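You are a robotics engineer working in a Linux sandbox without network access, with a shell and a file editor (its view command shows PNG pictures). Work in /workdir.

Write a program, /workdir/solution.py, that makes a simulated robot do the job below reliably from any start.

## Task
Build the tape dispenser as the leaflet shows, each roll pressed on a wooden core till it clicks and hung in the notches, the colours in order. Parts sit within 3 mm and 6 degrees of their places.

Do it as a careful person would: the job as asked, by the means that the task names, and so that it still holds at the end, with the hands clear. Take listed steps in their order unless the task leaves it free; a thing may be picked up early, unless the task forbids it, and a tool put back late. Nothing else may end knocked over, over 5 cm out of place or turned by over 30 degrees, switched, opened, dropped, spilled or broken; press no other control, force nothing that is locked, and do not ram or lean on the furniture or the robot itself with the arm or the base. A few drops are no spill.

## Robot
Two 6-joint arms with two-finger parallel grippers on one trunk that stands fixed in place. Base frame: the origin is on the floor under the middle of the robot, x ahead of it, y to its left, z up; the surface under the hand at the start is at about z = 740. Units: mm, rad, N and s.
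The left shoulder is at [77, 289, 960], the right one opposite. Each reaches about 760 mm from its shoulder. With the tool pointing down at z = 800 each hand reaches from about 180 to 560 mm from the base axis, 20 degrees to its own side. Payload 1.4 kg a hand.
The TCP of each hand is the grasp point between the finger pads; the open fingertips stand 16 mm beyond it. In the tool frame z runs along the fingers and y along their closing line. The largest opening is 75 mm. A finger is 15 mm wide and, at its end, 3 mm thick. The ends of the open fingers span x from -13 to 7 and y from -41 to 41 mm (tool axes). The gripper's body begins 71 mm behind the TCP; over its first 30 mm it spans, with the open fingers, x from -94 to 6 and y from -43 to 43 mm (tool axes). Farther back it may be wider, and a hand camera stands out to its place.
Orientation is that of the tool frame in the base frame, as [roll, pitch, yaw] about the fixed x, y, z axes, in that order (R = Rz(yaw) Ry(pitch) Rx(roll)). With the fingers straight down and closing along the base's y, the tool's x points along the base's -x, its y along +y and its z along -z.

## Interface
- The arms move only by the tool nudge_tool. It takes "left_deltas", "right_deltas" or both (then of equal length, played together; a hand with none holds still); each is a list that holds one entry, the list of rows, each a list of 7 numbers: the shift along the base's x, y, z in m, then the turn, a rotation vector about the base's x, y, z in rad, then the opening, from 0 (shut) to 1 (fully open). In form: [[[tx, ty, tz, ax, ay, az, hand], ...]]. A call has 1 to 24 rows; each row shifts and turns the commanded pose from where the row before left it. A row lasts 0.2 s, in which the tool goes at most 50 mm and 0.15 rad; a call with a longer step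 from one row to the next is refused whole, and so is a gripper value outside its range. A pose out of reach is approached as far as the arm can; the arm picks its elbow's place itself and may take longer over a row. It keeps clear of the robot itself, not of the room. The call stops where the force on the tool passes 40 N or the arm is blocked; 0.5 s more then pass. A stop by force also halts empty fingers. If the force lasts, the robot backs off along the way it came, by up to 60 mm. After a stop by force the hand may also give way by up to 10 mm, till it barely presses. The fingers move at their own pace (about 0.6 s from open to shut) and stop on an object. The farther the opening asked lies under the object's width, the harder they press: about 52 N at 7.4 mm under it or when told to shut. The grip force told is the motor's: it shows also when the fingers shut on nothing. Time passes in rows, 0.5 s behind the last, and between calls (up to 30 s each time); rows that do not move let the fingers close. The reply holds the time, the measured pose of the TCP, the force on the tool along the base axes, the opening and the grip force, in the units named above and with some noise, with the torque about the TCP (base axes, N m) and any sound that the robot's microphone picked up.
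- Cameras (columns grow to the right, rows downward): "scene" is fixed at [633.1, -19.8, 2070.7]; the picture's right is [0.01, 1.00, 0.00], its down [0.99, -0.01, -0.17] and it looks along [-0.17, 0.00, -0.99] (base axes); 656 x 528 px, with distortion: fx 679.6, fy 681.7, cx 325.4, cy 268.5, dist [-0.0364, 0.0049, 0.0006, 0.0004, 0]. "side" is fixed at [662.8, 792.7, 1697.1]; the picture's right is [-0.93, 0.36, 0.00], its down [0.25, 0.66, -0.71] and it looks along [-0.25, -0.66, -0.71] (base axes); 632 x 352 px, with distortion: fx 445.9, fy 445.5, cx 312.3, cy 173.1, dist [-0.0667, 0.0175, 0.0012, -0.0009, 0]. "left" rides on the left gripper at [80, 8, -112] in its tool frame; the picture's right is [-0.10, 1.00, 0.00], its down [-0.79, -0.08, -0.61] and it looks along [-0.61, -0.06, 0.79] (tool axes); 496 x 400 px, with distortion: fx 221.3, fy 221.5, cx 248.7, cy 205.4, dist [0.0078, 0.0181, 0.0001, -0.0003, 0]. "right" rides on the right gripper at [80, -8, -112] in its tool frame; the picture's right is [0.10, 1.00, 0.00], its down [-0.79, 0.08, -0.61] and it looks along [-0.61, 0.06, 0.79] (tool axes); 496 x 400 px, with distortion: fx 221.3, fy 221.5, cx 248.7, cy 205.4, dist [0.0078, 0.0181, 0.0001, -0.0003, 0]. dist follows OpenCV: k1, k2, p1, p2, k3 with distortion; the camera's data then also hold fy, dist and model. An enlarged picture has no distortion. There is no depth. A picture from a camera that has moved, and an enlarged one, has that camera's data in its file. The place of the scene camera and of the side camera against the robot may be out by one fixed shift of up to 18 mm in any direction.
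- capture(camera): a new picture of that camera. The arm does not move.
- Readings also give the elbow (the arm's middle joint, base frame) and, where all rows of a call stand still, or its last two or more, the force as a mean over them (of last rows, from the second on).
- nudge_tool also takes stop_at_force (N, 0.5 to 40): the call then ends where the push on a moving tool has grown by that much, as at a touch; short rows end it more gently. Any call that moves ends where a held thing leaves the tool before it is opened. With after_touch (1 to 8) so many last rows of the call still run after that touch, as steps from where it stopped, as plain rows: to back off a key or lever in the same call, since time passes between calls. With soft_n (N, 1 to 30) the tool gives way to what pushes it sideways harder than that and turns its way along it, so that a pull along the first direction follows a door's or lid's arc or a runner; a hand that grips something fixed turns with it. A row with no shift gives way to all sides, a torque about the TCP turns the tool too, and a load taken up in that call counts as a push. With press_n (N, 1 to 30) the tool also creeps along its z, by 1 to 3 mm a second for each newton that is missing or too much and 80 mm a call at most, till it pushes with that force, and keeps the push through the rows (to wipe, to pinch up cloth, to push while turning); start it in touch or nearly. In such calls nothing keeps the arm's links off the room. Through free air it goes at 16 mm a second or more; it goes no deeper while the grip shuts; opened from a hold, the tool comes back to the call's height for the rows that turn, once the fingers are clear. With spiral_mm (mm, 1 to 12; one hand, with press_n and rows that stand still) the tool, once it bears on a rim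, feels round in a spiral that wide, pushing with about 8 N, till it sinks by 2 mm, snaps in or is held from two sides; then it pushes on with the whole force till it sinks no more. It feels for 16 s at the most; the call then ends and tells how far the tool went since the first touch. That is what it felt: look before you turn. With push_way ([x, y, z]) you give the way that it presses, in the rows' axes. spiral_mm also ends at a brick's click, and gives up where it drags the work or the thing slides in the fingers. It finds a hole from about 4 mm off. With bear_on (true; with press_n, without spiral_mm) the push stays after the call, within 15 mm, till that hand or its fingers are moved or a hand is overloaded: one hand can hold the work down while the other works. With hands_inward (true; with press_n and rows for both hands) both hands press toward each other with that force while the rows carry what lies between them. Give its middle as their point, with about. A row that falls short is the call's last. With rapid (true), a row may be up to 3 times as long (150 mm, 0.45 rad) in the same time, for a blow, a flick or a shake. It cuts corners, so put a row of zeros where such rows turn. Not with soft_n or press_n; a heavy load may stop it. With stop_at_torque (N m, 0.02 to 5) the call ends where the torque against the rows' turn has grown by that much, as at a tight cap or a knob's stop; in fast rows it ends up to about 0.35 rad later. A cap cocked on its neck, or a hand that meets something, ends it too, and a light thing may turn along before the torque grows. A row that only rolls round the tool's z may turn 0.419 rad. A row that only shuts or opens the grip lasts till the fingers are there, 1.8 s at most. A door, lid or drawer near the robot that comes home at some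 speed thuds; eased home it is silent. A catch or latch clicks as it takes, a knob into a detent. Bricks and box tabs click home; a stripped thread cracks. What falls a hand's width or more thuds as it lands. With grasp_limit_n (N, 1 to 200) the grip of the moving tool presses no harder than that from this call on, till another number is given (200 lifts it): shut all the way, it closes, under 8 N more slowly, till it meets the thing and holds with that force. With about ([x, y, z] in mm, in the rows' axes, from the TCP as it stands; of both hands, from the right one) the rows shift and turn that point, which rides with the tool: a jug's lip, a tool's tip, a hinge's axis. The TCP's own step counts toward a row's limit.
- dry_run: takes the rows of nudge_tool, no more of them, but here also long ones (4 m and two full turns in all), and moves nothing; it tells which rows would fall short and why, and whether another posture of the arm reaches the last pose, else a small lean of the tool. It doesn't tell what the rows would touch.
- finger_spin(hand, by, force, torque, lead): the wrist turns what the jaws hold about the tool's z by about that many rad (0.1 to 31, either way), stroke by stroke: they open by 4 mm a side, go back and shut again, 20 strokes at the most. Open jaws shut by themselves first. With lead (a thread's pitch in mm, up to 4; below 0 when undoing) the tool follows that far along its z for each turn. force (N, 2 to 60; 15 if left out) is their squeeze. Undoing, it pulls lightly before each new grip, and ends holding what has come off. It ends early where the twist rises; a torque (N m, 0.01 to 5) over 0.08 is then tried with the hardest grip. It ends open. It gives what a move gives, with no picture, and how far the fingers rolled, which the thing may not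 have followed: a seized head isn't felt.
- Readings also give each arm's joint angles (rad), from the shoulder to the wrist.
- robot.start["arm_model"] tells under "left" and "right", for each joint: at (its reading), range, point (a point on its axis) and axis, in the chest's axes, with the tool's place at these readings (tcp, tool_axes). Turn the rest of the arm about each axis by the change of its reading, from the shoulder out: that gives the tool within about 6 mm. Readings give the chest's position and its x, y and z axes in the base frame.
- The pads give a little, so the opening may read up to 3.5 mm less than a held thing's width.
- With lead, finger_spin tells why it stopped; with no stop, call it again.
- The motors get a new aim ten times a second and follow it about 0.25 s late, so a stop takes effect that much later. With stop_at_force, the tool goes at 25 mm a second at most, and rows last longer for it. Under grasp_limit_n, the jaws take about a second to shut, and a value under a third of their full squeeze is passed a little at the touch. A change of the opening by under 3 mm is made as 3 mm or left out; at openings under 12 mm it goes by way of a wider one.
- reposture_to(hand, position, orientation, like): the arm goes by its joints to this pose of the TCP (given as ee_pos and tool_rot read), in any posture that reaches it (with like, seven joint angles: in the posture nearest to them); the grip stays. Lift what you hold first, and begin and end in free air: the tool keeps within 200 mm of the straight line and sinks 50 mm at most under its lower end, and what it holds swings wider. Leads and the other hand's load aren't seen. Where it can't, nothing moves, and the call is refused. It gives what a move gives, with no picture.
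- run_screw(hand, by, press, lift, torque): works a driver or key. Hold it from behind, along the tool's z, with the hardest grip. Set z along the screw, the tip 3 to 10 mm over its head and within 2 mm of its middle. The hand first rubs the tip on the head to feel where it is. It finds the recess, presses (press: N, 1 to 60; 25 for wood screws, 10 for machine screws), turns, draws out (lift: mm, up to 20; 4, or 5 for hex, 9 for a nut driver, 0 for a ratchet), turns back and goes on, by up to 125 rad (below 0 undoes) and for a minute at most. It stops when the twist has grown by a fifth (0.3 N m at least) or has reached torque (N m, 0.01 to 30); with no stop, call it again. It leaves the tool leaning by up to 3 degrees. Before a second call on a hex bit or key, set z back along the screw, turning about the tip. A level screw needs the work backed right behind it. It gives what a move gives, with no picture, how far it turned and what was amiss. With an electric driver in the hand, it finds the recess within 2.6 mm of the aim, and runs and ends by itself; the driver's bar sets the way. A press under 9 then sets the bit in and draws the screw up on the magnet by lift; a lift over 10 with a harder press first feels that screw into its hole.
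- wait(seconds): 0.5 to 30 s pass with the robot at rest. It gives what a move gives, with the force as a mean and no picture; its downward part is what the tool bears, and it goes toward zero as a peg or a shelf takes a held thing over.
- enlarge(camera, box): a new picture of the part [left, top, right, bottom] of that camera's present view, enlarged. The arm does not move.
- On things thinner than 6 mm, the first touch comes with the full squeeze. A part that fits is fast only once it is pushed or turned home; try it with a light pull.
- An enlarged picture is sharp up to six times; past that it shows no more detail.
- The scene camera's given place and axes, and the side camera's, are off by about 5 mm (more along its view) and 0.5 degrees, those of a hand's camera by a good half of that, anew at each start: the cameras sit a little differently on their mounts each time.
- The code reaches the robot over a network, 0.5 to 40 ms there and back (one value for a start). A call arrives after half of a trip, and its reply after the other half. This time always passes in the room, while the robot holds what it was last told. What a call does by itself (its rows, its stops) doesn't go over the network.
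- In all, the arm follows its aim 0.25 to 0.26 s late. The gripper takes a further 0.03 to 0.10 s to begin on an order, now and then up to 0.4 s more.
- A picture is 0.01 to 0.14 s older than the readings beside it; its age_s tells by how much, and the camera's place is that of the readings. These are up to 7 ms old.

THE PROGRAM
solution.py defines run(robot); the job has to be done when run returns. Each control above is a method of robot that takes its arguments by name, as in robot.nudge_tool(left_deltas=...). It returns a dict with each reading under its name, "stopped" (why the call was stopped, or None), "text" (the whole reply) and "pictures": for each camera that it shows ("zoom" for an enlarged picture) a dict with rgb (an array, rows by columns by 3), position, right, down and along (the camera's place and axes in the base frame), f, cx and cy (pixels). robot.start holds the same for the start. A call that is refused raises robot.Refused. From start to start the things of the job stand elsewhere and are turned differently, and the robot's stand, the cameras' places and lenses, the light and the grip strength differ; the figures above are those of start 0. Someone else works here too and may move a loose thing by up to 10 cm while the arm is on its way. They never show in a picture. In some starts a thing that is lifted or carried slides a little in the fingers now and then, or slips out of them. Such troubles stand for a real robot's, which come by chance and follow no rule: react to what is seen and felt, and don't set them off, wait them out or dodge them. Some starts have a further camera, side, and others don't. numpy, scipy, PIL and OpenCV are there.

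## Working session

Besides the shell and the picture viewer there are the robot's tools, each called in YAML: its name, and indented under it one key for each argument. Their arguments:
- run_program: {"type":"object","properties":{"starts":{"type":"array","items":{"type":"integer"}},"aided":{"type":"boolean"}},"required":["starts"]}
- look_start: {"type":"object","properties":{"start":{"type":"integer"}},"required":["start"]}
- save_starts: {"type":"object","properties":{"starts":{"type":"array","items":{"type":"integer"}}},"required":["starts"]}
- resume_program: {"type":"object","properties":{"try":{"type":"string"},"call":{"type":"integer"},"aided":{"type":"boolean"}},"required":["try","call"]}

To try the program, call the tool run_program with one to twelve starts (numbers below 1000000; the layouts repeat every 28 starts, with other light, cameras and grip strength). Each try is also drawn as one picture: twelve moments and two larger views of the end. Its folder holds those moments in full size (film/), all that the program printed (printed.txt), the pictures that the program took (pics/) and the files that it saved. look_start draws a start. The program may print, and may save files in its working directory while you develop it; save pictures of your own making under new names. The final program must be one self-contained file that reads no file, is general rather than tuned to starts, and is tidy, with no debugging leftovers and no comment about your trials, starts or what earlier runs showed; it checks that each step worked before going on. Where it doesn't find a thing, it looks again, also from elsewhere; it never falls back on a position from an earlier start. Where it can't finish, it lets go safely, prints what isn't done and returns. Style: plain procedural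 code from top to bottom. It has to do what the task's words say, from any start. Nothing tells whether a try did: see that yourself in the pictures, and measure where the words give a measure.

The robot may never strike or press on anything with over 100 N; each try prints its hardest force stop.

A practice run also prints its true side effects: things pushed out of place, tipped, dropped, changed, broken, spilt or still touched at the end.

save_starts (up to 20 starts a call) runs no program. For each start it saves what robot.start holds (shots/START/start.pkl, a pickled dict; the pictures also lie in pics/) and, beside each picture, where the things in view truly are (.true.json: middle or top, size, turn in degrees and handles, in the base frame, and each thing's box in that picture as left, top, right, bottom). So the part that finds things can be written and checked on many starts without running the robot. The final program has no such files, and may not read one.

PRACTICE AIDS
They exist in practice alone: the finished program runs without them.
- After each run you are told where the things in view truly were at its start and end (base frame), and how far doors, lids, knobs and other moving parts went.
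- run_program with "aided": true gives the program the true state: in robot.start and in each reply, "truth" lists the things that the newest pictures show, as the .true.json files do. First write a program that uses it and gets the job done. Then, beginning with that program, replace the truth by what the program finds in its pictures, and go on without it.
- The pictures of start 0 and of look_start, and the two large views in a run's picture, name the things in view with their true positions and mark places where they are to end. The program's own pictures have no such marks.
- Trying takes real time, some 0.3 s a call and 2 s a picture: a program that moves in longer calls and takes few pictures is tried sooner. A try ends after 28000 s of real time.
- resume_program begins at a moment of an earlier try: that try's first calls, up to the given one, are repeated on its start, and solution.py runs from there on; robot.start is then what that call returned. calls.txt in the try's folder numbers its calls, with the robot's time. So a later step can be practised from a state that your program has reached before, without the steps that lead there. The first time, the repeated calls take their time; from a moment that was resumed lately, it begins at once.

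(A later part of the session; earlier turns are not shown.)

```bash
cd /workdir && cat src/a_*.py src/b_*.py src/c_shapes.py
```

```text
"""Builds the tape dispenser of the leaflet with two soft arms.

All places are kept in the frame of the grid on the cutting mat (x along the bench, y away from the robot, z up,
mm), which every camera can see. The arms are calibrated against that grid, and each grasp and each fit is
steered by pictures from the hand's own camera.
"""
import itertools
from types import SimpleNamespace

import cv2
import numpy as np
from scipy.ndimage import gaussian_filter1d, maximum_filter1d
from scipy.spatial import ConvexHull
from scipy.spatial.transform import Rotation

job = SimpleNamespace()


class Trouble(Exception):
    """A step that cannot go on as planned."""


# ---------------------------------------------------------------- poses

def turn(vector):
    return cv2.Rodrigues(np.asarray(vector, float))[0]


def rx(angle):
    return turn([angle, 0, 0])


def ry(angle):
    return turn([0, angle, 0])


def rz(angle):
    return turn([0, 0, angle])


def pose(rotation=None, place=(0, 0, 0)):
    T = np.eye(4)
    T[:3, 3] = place
    if rotation is not None:
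        T[:3, :3] = rotation
    return T


def shift(x=0.0, y=0.0, z=0.0):
    return pose(None, (x, y, z))


def flat(x, y, yaw=0.0, z=0.0):
    return pose(rz(yaw), (x, y, z))


def yaw_of(T):
    return np.arctan2(T[1, 0], T[0, 0])


def inverse(T):
    return pose(T[:3, :3].T, -T[:3, :3].T @ T[:3, 3])


def apply(T, points):
    return np.asarray(points, float) @ T[:3, :3].T + T[:3, 3]


def twist(T, x):
    """T shifted by x[:3] and turned about its own origin by x[3:], both in the outer axes."""
    return pose(turn(x[3:]) @ T[:3, :3], T[:3, 3] + x[:3])


def gap(T, origin):
    """The twist that leads from origin to T."""
    return np.r_[T[:3, 3] - origin[:3, 3], Rotation.from_matrix(T[:3, :3] @ origin[:3, :3].T).as_rotvec()]


def between(first, last, step, step_angle=0.1):
    """Poses along the straight way from first (left out) to last."""
    x = gap(last, first)
    count = int(max(np.linalg.norm(x[:3]) / step, np.linalg.norm(x[3:]) / step_angle)) + 1
    return [twist(first, x * k / count) for k in range(1, count + 1)]


def pointing(yaw, tilt=0.0):
    """Tool axes with the fingers down, then leant forward by tilt; the camera is on the side away from yaw."""
    return rz(yaw) @ ry(-tilt) @ np.diag([-1.0, 1.0, -1.0])


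# ---------------------------------------------------------------- kinematics

JOINT_LOW = np.array([-2.58, -1.53, 0.04, -1.535, 0.04, -2.059])
JOINT_HIGH = np.array([3.01, 2.05, 3.05, 1.535, 3.10, 2.059])
UPPER_ARM, FOREARM, FOREARM_BEND = 264.0, np.hypot(60.0, 245.0), np.arctan2(60.0, 245.0)
STRAIGHT = FOREARM_BEND + 0.12


def chain(side, q):
    """The tool's pose in the base frame, with a point on each joint's axis and these axes."""
    R0 = rz(-side * q[0])
    R1, R2, R3 = (R0 @ ry(angle) for angle in np.cumsum(q[1:4]))
    R4 = R3 @ rx(-side * q[4])
    R5 = R4 @ ry(q[5])
    points = np.cumsum([(60, 300 * side, 960), 20 * R0[:, 0], UPPER_ARM * R1[:, 2], R2 @ (-60, 0, 245),
                        74 * R3[:, 2], (0, 0, 0)], axis=0)
    axes = np.array([(0, 0, -side), R0[:, 1], R0[:, 1], R0[:, 1], -side * R3[:, 0], R4[:, 1]])
    return pose(R5 @ rx(side * np.pi / 2), points[5] + R5 @ (44, -166.3 * side, 0)), points, axes


def jacobian(points, axes, at):
    return np.vstack([np.cross(axes, at - points).T, axes.T])


def joints_for(side, T):
    """The joint angles for a tool pose in the base frame, or None where the arm is too short."""
    wrist = T[:3, 3] - T[:3, :3] @ (44, 0, 166.3) - (60, 300 * side, 960)
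    azimuth = np.arctan2(wrist[1], wrist[0])
    R = rz(-azimuth) @ T[:3, :3]
    swing, pitch = np.arccos(np.clip(-side * R[1, 2], -1, 1)), np.arctan2(R[0, 2], R[2, 2]) % (2 * np.pi)
    out, up = np.hypot(wrist[0], wrist[1]) - 20 - 74 * np.sin(pitch), wrist[2] - 74 * np.cos(pitch)
    cosine = (out ** 2 + up ** 2 - UPPER_ARM ** 2 - FOREARM ** 2) / (2 * UPPER_ARM * FOREARM)
    if abs(cosine) > 1:
        return None
    bend = np.arccos(cosine)
    shoulder = np.arctan2(out, up) - np.arctan2(FOREARM * np.sin(bend), UPPER_ARM + FOREARM * cosine)
    elbow = bend + FOREARM_BEND
    roll = (ry(pitch) @ rx(-side * swing)).T @ R @ rx(-side * np.pi / 2)
    return np.array([-side * azimuth, shoulder, elbow, pitch - shoulder - elbow, swing,
                     np.arctan2(roll[0, 2], roll[0, 0])])


def gravity_load(side, q):
    """The torque of the arm's own weight on each joint, N m."""
    tool, points, axes = chain(side, q)
    masses = ((1, 1.47, points[1:3].mean(0)), (2, 0.98, points[2:4].mean(0)), (3, 0.8, points[4]),
              (5, 0.7, apply(tool, (-44, 0, -110))))
    load = np.zeros(6)
    for last, mass, centre in masses:
        lever = (centre - points[:last + 1]) * mass * 9.81e-3
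        load[:last + 1] += axes[:last + 1, 1] * lever[:, 0] - axes[:last + 1, 0] * lever[:, 1]
    return load


# ---------------------------------------------------------------- pictures and the mat's grid

TABLE_HEIGHT = 740.0
MAT_LOW, MAT_HIGH = np.array([-15.0, -25.0]), np.array([655.0, 265.0])
AREA_LOW, AREA_HIGH = np.array([-60.0, -60.0]), np.array([720.0, 450.0])


def prepare(raw):
    """A picture without distortion; told is the camera's pose as the robot gives it."""
    rgb = raw['rgb']
    if 'dist' in raw:
        lens = np.array([[raw['f'], 0, raw['cx']], [0, raw.get('fy', raw['f']), raw['cy']], [0, 0, 1]])
        ideal = np.array([[raw['f'], 0, raw['cx']], [0, raw['f'], raw['cy']], [0, 0, 1]])
        maps = cv2.initUndistortRectifyMap(lens, np.array(raw['dist'], float), None, ideal, rgb.shape[1::-1],
                                           cv2.CV_32F)
        rgb = cv2.remap(rgb, *maps, cv2.INTER_CUBIC, borderMode=cv2.BORDER_REPLICATE)
    axes = Rotation.from_matrix(np.array([raw['right'], raw['down'], raw['along']]).T).as_matrix()
    return SimpleNamespace(rgb=rgb.astype(np.float32), f=raw['f'], centre=np.array([raw['cx'], raw['cy']]) - 0.5,
                           size=np.array(rgb.shape[1::-1]), told=pose(axes, raw['position']), pose=None,
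                           hand=[], chroma=None)


def photograph(camera, box=None):
    if box is None:
        return prepare(job.robot.capture(camera=camera)['pictures'][camera])
    return prepare(job.robot.enlarge(camera=camera, box=[int(edge) for edge in box])['pictures']['zoom'])


def project(picture, points):
    local = (np.asarray(points, float) - picture.pose[:3, 3]) @ picture.pose[:3, :3]
    return picture.f * local[..., :2] / np.maximum(local[..., 2:], 1e-3) + picture.centre


def in_frame(picture, pixels, border=2):
    return np.all((pixels > border) & (pixels < picture.size - 1 - border), axis=-1)


def rays(picture, pixels):
    return np.concatenate([(pixels - picture.centre) / picture.f, np.ones(pixels.shape[:-1] + (1,))], axis=-1)


def sample(image, pixels):
    """The image's values at any array of pixel places."""
    places = np.clip(pixels, -1e4, 1e4).astype(np.float32).reshape(-1, 2)
    padded = np.concatenate([places, np.zeros((1024 - len(places) % 1024, 2), np.float32)]).reshape(-1, 1024, 2)
    values = cv2.remap(image, padded, None, cv2.INTER_LINEAR).reshape((-1,) + image.shape[2:])
    return values[:len(places)].reshape(pixels.shape[:-1] + image.shape[2:])


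def plane_points(low, high, step, z=0.0):
    x, y = np.meshgrid(*(np.arange(*span) for span in zip(low, high, step * np.ones(2))))
    return np.stack([x, y, np.full(x.shape, z)], axis=-1)


def mat_mask(picture):
    red, green, blue = cv2.split(cv2.GaussianBlur(picture.rgb, (0, 0), 1.2) + 4)
    return ((green > 1.2 * red) & (blue > 0.72 * green) & (blue < 1.25 * green)).astype(np.float32)


def grid_lines(picture):
    """Points on the light lines of the mat: rays through each, along its line and beside it, and its strength."""
    sigma = 1.1 if picture.f < 900 else 1.5
    light = np.log(picture.rgb.mean(2) + 12)
    x = np.arange(-7, 8)
    bell = np.exp(-x * x / 2 / sigma ** 2) / (sigma * np.sqrt(2 * np.pi))
    taps = [bell, bell * x / sigma ** 2, bell * (x * x - sigma ** 2) / sigma ** 4]
    gx, gy, xx, xy, yy = (cv2.sepFilter2D(light, cv2.CV_32F, taps[a], taps[b])
                          for a, b in ((1, 0), (0, 1), (2, 0), (1, 1), (0, 2)))
    root = np.hypot(xx - yy, 2 * xy)
    ridge = (root - xx - yy) / 2
    angle = 0.5 * np.arctan2(-2 * xy, yy - xx)
    offset = (gx * np.cos(angle) + gy * np.sin(angle)) / np.maximum(ridge, 1e-6)
    found = (ridge > 0.004) & (np.abs(offset) < 0.55) & (np.abs(root - ridge) < 0.45 * ridge)
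    normals = np.c_[np.cos(angle[found]), np.sin(angle[found])]
    pixels = np.argwhere(found)[:, ::-1] + offset[found][:, None] * normals
    mask, colour = mat_mask(picture), sample(picture.rgb, pixels)
    keep = (sample(mask, pixels + 3 * sigma * normals) > 0.9) & (sample(mask, pixels - 3 * sigma * normals) > 0.9)
    keep &= colour[:, 1] > 1.05 * colour[:, 0]
    pixels, normals, strength = pixels[keep], normals[keep], ridge[found][keep]
    return (rays(picture, np.stack([pixels, pixels + normals[:, ::-1] * (-1, 1), pixels + normals])),
            strength / np.percentile(np.r_[strength, 0.02], 97))


def grid_guesses(lines, guess, spread):
    """Camera poses near guess under which the strong lines fall on a 50 mm grid."""
    pick = np.nonzero(lines[1] > 0.45)[0]
    pick = pick[::len(pick) // 250 + 1]
    first, second = lines[0][:2, pick] @ guess[:3, :3].T
    across = np.argmax(np.abs(np.cross(first, second)[:, :2]), axis=1)
    x = np.random.default_rng(0).multivariate_normal(np.zeros(6), spread, 4000)
    ways = (Rotation.from_rotvec(x[:, 3:]).as_matrix() @ first.T).astype(np.float32)
    reach = (guess[2, 3] + x[:, 2:3]).astype(np.float32) / np.maximum(-ways[:, 2], 0.05)
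    score = 0
    for axis in (0, 1):
        phase = (ways[:, axis] * reach)[:, across == axis] * np.float32(2 * np.pi / 50)
        cosine, sine = np.cos(phase).sum(1), np.sin(phase).sum(1)
        score = score + np.hypot(cosine, sine) / max(len(pick), 1)
        x[:, axis] += (25 - np.arctan2(sine, cosine) * 25 / np.pi - guess[axis, 3] - x[:, axis]) % 50 - 25
    far = np.einsum('ij,jk,ik->i', x, np.linalg.inv(spread), x)
    return [twist(guess, x[i]) for i in np.argsort(0.004 * far - score)[:4]]


def grid_fit(lines, camera, guess, spread):
    """Refines a camera pose on the grid; also tells how many strong lines' points fit, and their share."""
    local, strength = lines
    prior, index, strong = np.linalg.inv(spread), np.arange(len(strength)), strength > 0.45
    for pitch, width in ((50, 4), (50, 2.5), (50, 1.5), (50, 0.8), (10, 0.6), (10, 0.4), (10, 0.4)):
        ways = local @ camera[:3, :3].T
        hit, along, beside = ways * (camera[2, 3] / np.maximum(-ways[..., 2:], 0.05))
        axis = np.argmin(np.abs(along - hit)[:, :2], axis=1)
        scale = np.abs(beside - hit)[index, axis] + 1e-6
        usable = (np.abs(along - hit)[index, axis] < 0.3 * np.abs(along - hit)[index, 1 - axis]) & (scale < 2.5)
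        error = (hit[index, axis] + camera[axis, 3] + pitch / 2) % pitch - pitch / 2
        slope = np.eye(3)[axis] - np.outer(hit[index, axis] / hit[:, 2], (0, 0, 1))
        J = np.c_[slope, np.cross(hit, slope)]
        weight = (usable & (strong | (pitch == 10))) * np.minimum(2 * strength, 1) ** 2
        weight *= 0.02 / (1 + (error / np.maximum(width, 0.5 * scale)) ** 2) ** 2 / (scale ** 2 + (width / 2) ** 2)
        step = np.linalg.solve(J.T * weight @ J + prior, J.T @ (weight * error) + prior @ gap(camera, guess))
        camera = twist(camera, -step)
    fits = usable & strong & (np.abs((hit[index, axis] + camera[axis, 3] + 25) % 50 - 25) < np.maximum(scale, 0.5))
    return camera, int(fits.sum()), fits.sum() / max((usable & strong).sum(), 1)


def localise(picture, lines, guess, spread):
    """Sets the picture's pose from the grid. Returns the number of line points that bear it out, or 0."""
    doubt = np.sqrt(np.trace(spread[:3, :3]))
    camera, count, share = guess, 0, 0
    if len(lines[1]) > 100:
        starts = [guess] + (grid_guesses(lines, guess, spread) if doubt > 3 else [])
        camera, count, share = max((grid_fit(lines, start, guess, spread) for start in starts), key=lambda fit: fit[1])
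    x = gap(camera, guess)
    good = count > 60 and share > 0.75 and x @ np.linalg.solve(spread, x) < 50
    picture.pose = camera if good else guess
    return count if good else 0


def find_mat(picture):
    """Sets the pose of a picture of the scene camera from the outline of the mat."""
    picture.pose = shift(z=-TABLE_HEIGHT) @ picture.told
    mask, step, best = mat_mask(picture), 4, (-np.inf, None)
    points = plane_points((-800, -800), (800, 800), step)
    size = ((MAT_HIGH - MAT_LOW) / step).round().astype(int)
    for yaw in np.radians(np.arange(-180, 0, 1.5)):
        frame = flat(400, 0, yaw)
        view = sample(mask, project(picture, apply(frame, points)))
        inner, outer = (cv2.boxFilter(view, -1, tuple(size + rim), normalize=False) for rim in (0, 16))
        _, score, _, (column, row) = cv2.minMaxLoc(2 * inner - outer)
        if score > best[0]:
            best = score, frame @ shift(*(points[row, column, :2] - (MAT_LOW + MAT_HIGH) / 2))
    if best[0] < 0.2 * size.prod():
        raise Trouble('the cutting mat is not in view')
    picture.pose = inverse(best[1]) @ picture.pose


def bench_frame(picture):
    """The frame of the mat in the base frame, by a picture of the scene camera."""
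    middle = shift(*(MAT_LOW + MAT_HIGH) / 2)
    bench = picture.told @ inverse(picture.pose) @ middle
    return flat(*bench[:2, 3], yaw_of(bench), TABLE_HEIGHT) @ inverse(middle)


def scene_tiles():
    """Enlarged pictures of the whole work area by the scene camera."""
    tiles, size = [], (AREA_HIGH - AREA_LOW) / (3, 2)
    for corner in plane_points(AREA_LOW, AREA_HIGH - 1, size).reshape(-1, 3):
        pixels = project(job.scene, corner + block((-15, size[0] + 15), (-15, size[1] + 15), (0, 30)))
        low, high = np.clip([pixels.min(0), pixels.max(0)], 0, job.scene.size)
        if np.all(high - low > 40):
            tiles.append(photograph('scene', np.r_[low, high]))
            tiles[-1].pose = job.scene.pose @ inverse(job.scene.told) @ tiles[-1].told
    return tiles


def refine_scene(tiles):
    """Sharpens the scene camera's pose on the grid in its enlarged pictures."""
    found = [grid_lines(tile) for tile in tiles]
    local = [lines[0] @ tile.told[:3, :3].T @ job.scene.told[:3, :3] for lines, tile in zip(found, tiles)]
    pivot = np.eye(6)
    pivot[:3, 3:] = np.cross(np.eye(3), job.scene.pose[:3, 3] - (*(MAT_LOW + MAT_HIGH) / 2, 0)).T
    pivot[:3, 2] = (job.scene.pose[:3, 3] - (*(MAT_LOW + MAT_HIGH) / 2, 0)) / job.scene.pose[2, 3]
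    localise(job.scene, (np.concatenate(local, axis=1), np.concatenate([lines[1] for lines in found])),
             job.scene.pose, pivot @ np.diag([6, 6, 15, 0.008, 0.008, 0.015]) ** 2 @ pivot.T)
    for tile in tiles:
        tile.pose = job.scene.pose @ inverse(job.scene.told) @ tile.told


# ---------------------------------------------------------------- shapes of the parts

# How the colour changes on crossing an edge into a part, as weights of red, green and blue.
BRIGHT, DARK, WARM, RED, PALE = (0.4, 0.4, 0.2), (-0.5, -0.4, -0.1), (1.2, 0, -1.2), (1, -1, 0), (0.15, 0.15, 0.7)
BROWN, ANY = (0.5, -0.8, -0.6), (0, 0, 0)
TAPES = {'red': RED, 'yellow': (0.8, 0.4, -1), 'green': (-0.3, 2, -1.5), 'blue': (-0.2, -0.8, 1.2)}
SLOTS, RACK_SLOTS = 29.0 * np.arange(-2, 3), 36.0 * np.arange(-2, 3)
HOLES = [(x, y) for x in (-38.0, 38.0) for y in (-36.0, 36.0)]
FLOOR, BASE_TOP, JIG_TOP = 6.0, 16.0, 12.0
RAIL_SLOT, RAIL_SEAT, NOTCH, NOTCH_SEAT = -33.0, 27.0, 12.2, 37.6
CORE_PIN, CORE_MIDDLE, ROLL_SEAT = 5.0, 14.0, 6.5
CHEEK_PROFILE = [[(-42, 2), (-40.5, 0), (-35, 0), (-35, 39.5), (-36.2, 42), (-42, 42)],
                 [(-35, 0), (-31, 0), (-31, 34), (-35, 34)],
                 [(-31, 0), (-21, 0), (-21, 30), (-24, 42), (-29.8, 42), (-31, 39.5)],
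                 [(-21, 0), (-16, 0), (-16, 30), (-21, 30)],
                 [(-16, 0), (7.7, 0), (7.7, 49.5), (5.3, 53), (-3, 51.5), (-8, 47.6), (-16, 30)],
                 [(7.7, 0), (16.7, 0), (16.7, 33.8), (7.7, 33.8)],
                 [(16.7, 0), (40.5, 0), (42, 2), (42, 40), (36, 49), (25, 53), (19.1, 53), (16.7, 49.5)]]


def block(xs, ys, zs):
    return np.array(list(itertools.product(xs, ys, zs)), float)


def ring(radius, z, x=0.0, y=0.0, sides=24):
    angles = np.arange(sides) * 2 * np.pi / sides
    return np.c_[x + radius * np.cos(angles), y + radius * np.sin(angles), np.full(sides, z)]


def drum(radius, low, high, sides=32):
    return np.r_[ring(radius, low, sides=sides), ring(radius, high, sides=sides)]


def rectangle(half_x, front, back, z, x=0.0):
    return np.array([(x - half_x, front, z), (x + half_x, front, z), (x + half_x, back, z), (x - half_x, back, z)])


def stroke(start, end, inward, faces, tone, spacing):
    """Samples of a straight edge: place, direction, the way into the part, the normals of its two faces, tone."""
    length = np.linalg.norm(end - start)
    count = int(length / spacing) + 1
    places = start + np.outer((np.arange(count) + 0.5) / count, end - start)
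    return np.c_[places, np.tile(np.r_[(end - start) / length, inward, *faces, tone], (count, 1))]


def rim(corners, tone, spacing=3.0):
    """Samples of the edge of a flat face whose corners run anticlockwise."""
    normal = np.cross(corners[1] - corners[0], corners[2] - corners[1])
    normal = normal / np.linalg.norm(normal)
    return np.concatenate([stroke(a, b, np.cross(normal, b - a), (normal, -normal), tone, spacing)
                           for a, b in zip(corners, np.roll(corners, -1, axis=0))])


def circle(radius, z, tone, x=0.0, y=0.0):
    sides = 12 + 4 * int(radius / 2.5)
    return rim(ring(radius / np.cos(np.pi / sides), z, x, y, sides), tone, 99)


def outline(piece, tone, spacing=3.0):
    """Samples of all edges of a convex piece; each counts where it is seen as part of the silhouette."""
    hull, rows = ConvexHull(piece), []
    for face, neighbours in enumerate(hull.neighbors):
        for corner, other in enumerate(neighbours):
            normals = hull.equations[[face, other], :3]
            if other > face and normals[0] @ normals[1] < 0.9999:
                ends = piece[np.delete(hull.simplices[face], corner)]
                rows.append(stroke(*ends, -normals.sum(0), normals, tone, spacing))
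    return np.concatenate(rows)


def make_shape(pieces, edges=(), **spots):
    """A union of convex pieces, with the edges that show in pictures and level spots of a known colour."""
    planes = [np.unique(ConvexHull(piece).equations.round(5), axis=0) for piece in pieces]
    corners = np.concatenate(pieces)
    middle = (corners.min(0) + corners.max(0)) / 2
    shape = SimpleNamespace(planes=np.concatenate(planes), first=np.cumsum([0] + [len(p) for p in planes[:-1]]),
                            pieces=pieces, corners=corners, middle=middle, spots=spots, edges=None,
                            radius=np.linalg.norm(corners - middle, axis=1).max())
    if len(edges):
        rows, solid = np.concatenate(edges), new_thing('', shape, np.eye(4))
        place, first, second = rows[:, :3], rows[:, 9:12], rows[:, 12:15]
        exposed = [distance(solid, place + 0.6 * a - 0.3 * b) > 0 for a, b in ((first, second), (second, first))]
        shape.edges = rows[exposed[0] & (exposed[1] | ((first * second).sum(1) < -0.99))]
        shape.skin = shape.edges[np.unique(np.round(shape.edges[:, :3] / 7), axis=0, return_index=True)[1], :3]
    return shape


def new_thing(name, shape, where, on=None):
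    return SimpleNamespace(name=name, shape=shape, pose=where, on=on, lost=False)


def distance(thing, points):
    """A lower bound of each point's distance from the thing; below 0 inside it."""
    planes = thing.shape.planes
    heights = apply(inverse(thing.pose), points) @ planes[:, :3].T + planes[:, 3]
    return np.maximum.reduceat(heights, thing.shape.first, axis=1).min(1)


def hides(thing, points, eye):
    """Which of the points the thing hides from the eye."""
    planes, local = thing.shape.planes, inverse(thing.pose)
    here = apply(local, points) @ planes[:, :3].T + planes[:, 3] + 0.35
    rate = planes[:, :3] @ apply(local, eye) + planes[:, 3] + 0.35 - here
    crossing = -here / np.where(np.abs(rate) < 1e-9, 1e-9, rate)
    enter = np.maximum.reduceat(np.where(rate < 0, crossing, 0), thing.shape.first, axis=1)
    leave = np.minimum.reduceat(np.where(rate < 0, 1, crossing), thing.shape.first, axis=1)
    return (np.maximum(enter, 0) < np.minimum(leave, 1)).any(1)


def base_shape():
    edges = [rim(rectangle(6.3, -42.5, 42.5, BASE_TOP, x), DARK, 4) for x in SLOTS]
    edges = np.concatenate(edges + [rim(rectangle(75, -42.5, 50.5, BASE_TOP), BRIGHT, 4)])
    stripe = rim(rectangle(75, -50.5, -42.5, BASE_TOP), RED, 4)
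    return make_shape([block((-75, 75), (-50.5, 50.5), (0, BASE_TOP))], [edges[edges[:, 1] > -42.4], stripe],
                      red=block(np.arange(-68, 69, 8), [-46.5], [BASE_TOP]),
                      wood=block((-70, -43.5, -14.5, 14.5, 43.5, 70), (-30, 0, 30, 45), [BASE_TOP]))


def jig_shape():
    edges = [rim(rectangle(62, -60, 60, JIG_TOP), BRIGHT, 5)] + [circle(4.7, JIG_TOP, DARK, *hole) for hole in HOLES]
    return make_shape([block((-62, 62), (-60, 60), (0, JIG_TOP))], edges,
                      wood=block(np.arange(-56, 57, 14), np.arange(-54, 55, 18), [JIG_TOP]),
                      mat=rim(rectangle(70, -68, 68, JIG_TOP), ANY, 12)[:, :3])


def cheek_pieces(x=0.0, z=0.0):
    return [np.array([(x + side, u, z + v) for side in (-5, 5) for u, v in piece], float) for piece in CHEEK_PROFILE]


def cheek_shape():
    tops = [rim(rectangle(4.99, front, front + 5.8, 42), BRIGHT, 2) for front in (-42, -29.8)]
    return make_shape(cheek_pieces(), [outline(piece, BROWN, 2.5) for piece in cheek_pieces()] + tops)


def rack_shape(loaded):
    """The rack, with or without the five cheeks that stand in it."""
    tray = block((-84.7, 84.7), (-49.6, 49.6), (0, JIG_TOP))
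    cheeks = [piece for x in RACK_SLOTS for piece in cheek_pieces(x, FLOOR)] if loaded else []
    edges = [rim(rectangle(84.7, -49.6, 49.6, JIG_TOP), BRIGHT, 4), outline(tray, WARM, 5)]
    return make_shape([tray] + cheeks, edges + [outline(piece, BROWN, 8) for piece in cheeks],
                      timber=block(np.arange(-78, 79, 12), np.arange(-42, 43, 12), [JIG_TOP]),
                      mat=rim(rectangle(97, -60, 60, JIG_TOP), ANY, 12)[:, :3])


def holder_shape(loaded):
    """The rail's holder, with or without the rail."""
    tray, rail = block((-79, 79), (-11.9, 11.9), (0, JIG_TOP)), [block((-71, 71), (-1.5, 1.5), (FLOOR, FLOOR + 22))]
    return make_shape([tray] + rail * loaded, [rim(rectangle(79, -11.9, 11.9, JIG_TOP), BRIGHT), outline(tray, WARM, 5)],
                      timber=block(np.arange(-72, 73, 12), (-8, 8), [JIG_TOP]),
                      mat=np.r_[block(np.r_[-70:-20:12, 70:20:-12], (-26, 26), [JIG_TOP]), block((-90, 90), (-8, 8), [JIG_TOP])])


def rail_shape():
    """The rail: a bar with the teeth of its comb below it."""
    ends = np.r_[-71, np.c_[SLOTS - 5.3, SLOTS + 5.3].ravel(), 71].reshape(-1, 2)
    pieces = [block((-71, 71), (-1.5, 1.5), (7, 22))] + [block(xs, (-1.5, 1.5), (0, 7)) for xs in ends]
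    return make_shape(pieces, [outline(piece, ANY, 2.5) for piece in pieces])


def core_pieces():
    body = np.r_[drum(15.3, ROLL_SEAT, 21.7), ring(14, 23, sides=32)]
    return [drum(3.75, 0, 28, 12), drum(17.5, CORE_PIN, ROLL_SEAT), body]


def core_shape():
    _, flange, body = core_pieces()
    return make_shape(core_pieces(), [outline(flange, WARM, 4), outline(body, WARM, 3), circle(3.4, 28, PALE)],
                      core=np.r_[ring(7, 20, sides=8), ring(12, 20, sides=12)])


def roll_shape(colour, z=0.0, core=()):
    """A roll whose lower face lies at z, on the given pieces of a core or by itself."""
    tape = drum(24, z, z + 15, 40)
    edges = [outline(tape, TAPES[colour], 4), circle(17, z + 15, PALE), circle(15.7, z + 15, DARK)]
    return make_shape([tape, *core], edges + [outline(piece, ANY, 4) for piece in core[1:2]],
                      **{colour: ring(20.7, z + 15, sides=16)})


def leaflet_shape():
    front = np.array([(-210, 0, 0), (210, 0, 0), (210, 146, 263), (-210, 146, 263)], float)
    return make_shape([np.r_[front, block((-210, 210), (0.1, 190), (0, 1))]], [rim(front, PALE, 8)])


def finger_section(z):
    """How far a finger reaches along the tool's -x at that z, and how thick it is there."""
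    levels = (-70, -63, -60, -50, -40, -20, 0, 16)
    return (np.interp(z, levels, (-100, -100, -92, -68, -55, -35, -18, -5)),
            np.interp(z, levels, (23, 23, 23, 20, 16, 8, 5.5, 3)))


def finger_shape(sign):
    def slab(levels):
        return np.concatenate([block((finger_section(z)[0], 6), (0, sign * finger_section(z)[1]), [z]) for z in levels])
    return make_shape([slab((16, 0, -20)), slab((-20, -40)), slab((-40, -70))])


def finger_balls():
    """Balls (x, y, z, radius) on the skin of one finger, y counted from its inner face."""
    balls = []
    for z in (16, 12, 8, 4, 0, -5, -10, -15, -21, -28, -36, -44, -52, -60, -68):
        reach, thickness = finger_section(z)
        for x in np.linspace(reach, 6, int((6 - reach) / (4 + 0.14 * (16 - z))) + 2):
            balls += [(x, y, z, 0.04 * (16 - z)) for y in (0, thickness)]
    return np.array(balls)


def body_balls():
    """Balls (x, y, z, radius) that cover the gripper's body, its motors and the hand's camera."""
    balls = [(*point, 8) for point in block(np.linspace(-91, 3, 7), np.linspace(-40, 40, 6), (-75, -96))]
    balls += [(-44, 0, z, 37) for z in (-115, -140, -166, -185)] + [(-88, 0, -111, 22)]
    balls += [(x, 0, -133, 14) for x in (0, 20, 40, 60)]
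    return np.array(balls + [(94, 0, -131, 27), (84, 0, -117, 14)], float)


BASE, JIG, CHEEK, RAIL, CORE, LEAFLET = (build() for build in (base_shape, jig_shape, cheek_shape, rail_shape,
                                                               core_shape, leaflet_shape))
RACK, FULL_RACK, HOLDER, FULL_HOLDER = rack_shape(False), rack_shape(True), holder_shape(False), holder_shape(True)
ROLLS = {colour: roll_shape(colour) for colour in TAPES}
SPOOLS = {colour: roll_shape(colour, ROLL_SEAT, core_pieces()) for colour in TAPES}
FINGERS = {sign: finger_shape(sign) for sign in (-1, 1)}
PALM = make_shape([block((-100, 6), (-43, 43), (-100, -66)), block((-100, -11), (-33, 33), (-215, -100))])
EYE_MOUNT = make_shape([block((-11, 112), (-22, 22), (-150, -108))])
LIMB = make_shape([drum(45, -45, 300, 10)])
TRUNK = make_shape([block((-75, 165), (-430, 430), (800, 875)), drum(30, 800, 1800, 8)]
                   + [drum(50, 800, 1000, 8) + (60, y, 0) for y in (-300, 300)])
FINGER_BALLS, BODY_BALLS = finger_balls(), body_balls()


def hand_solids(tool, opening):
    fingers = [new_thing('finger', FINGERS[sign], tool @ shift(y=sign * opening / 2)) for sign in FINGERS]
    return fingers + [new_thing('palm', PALM, tool)]
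```

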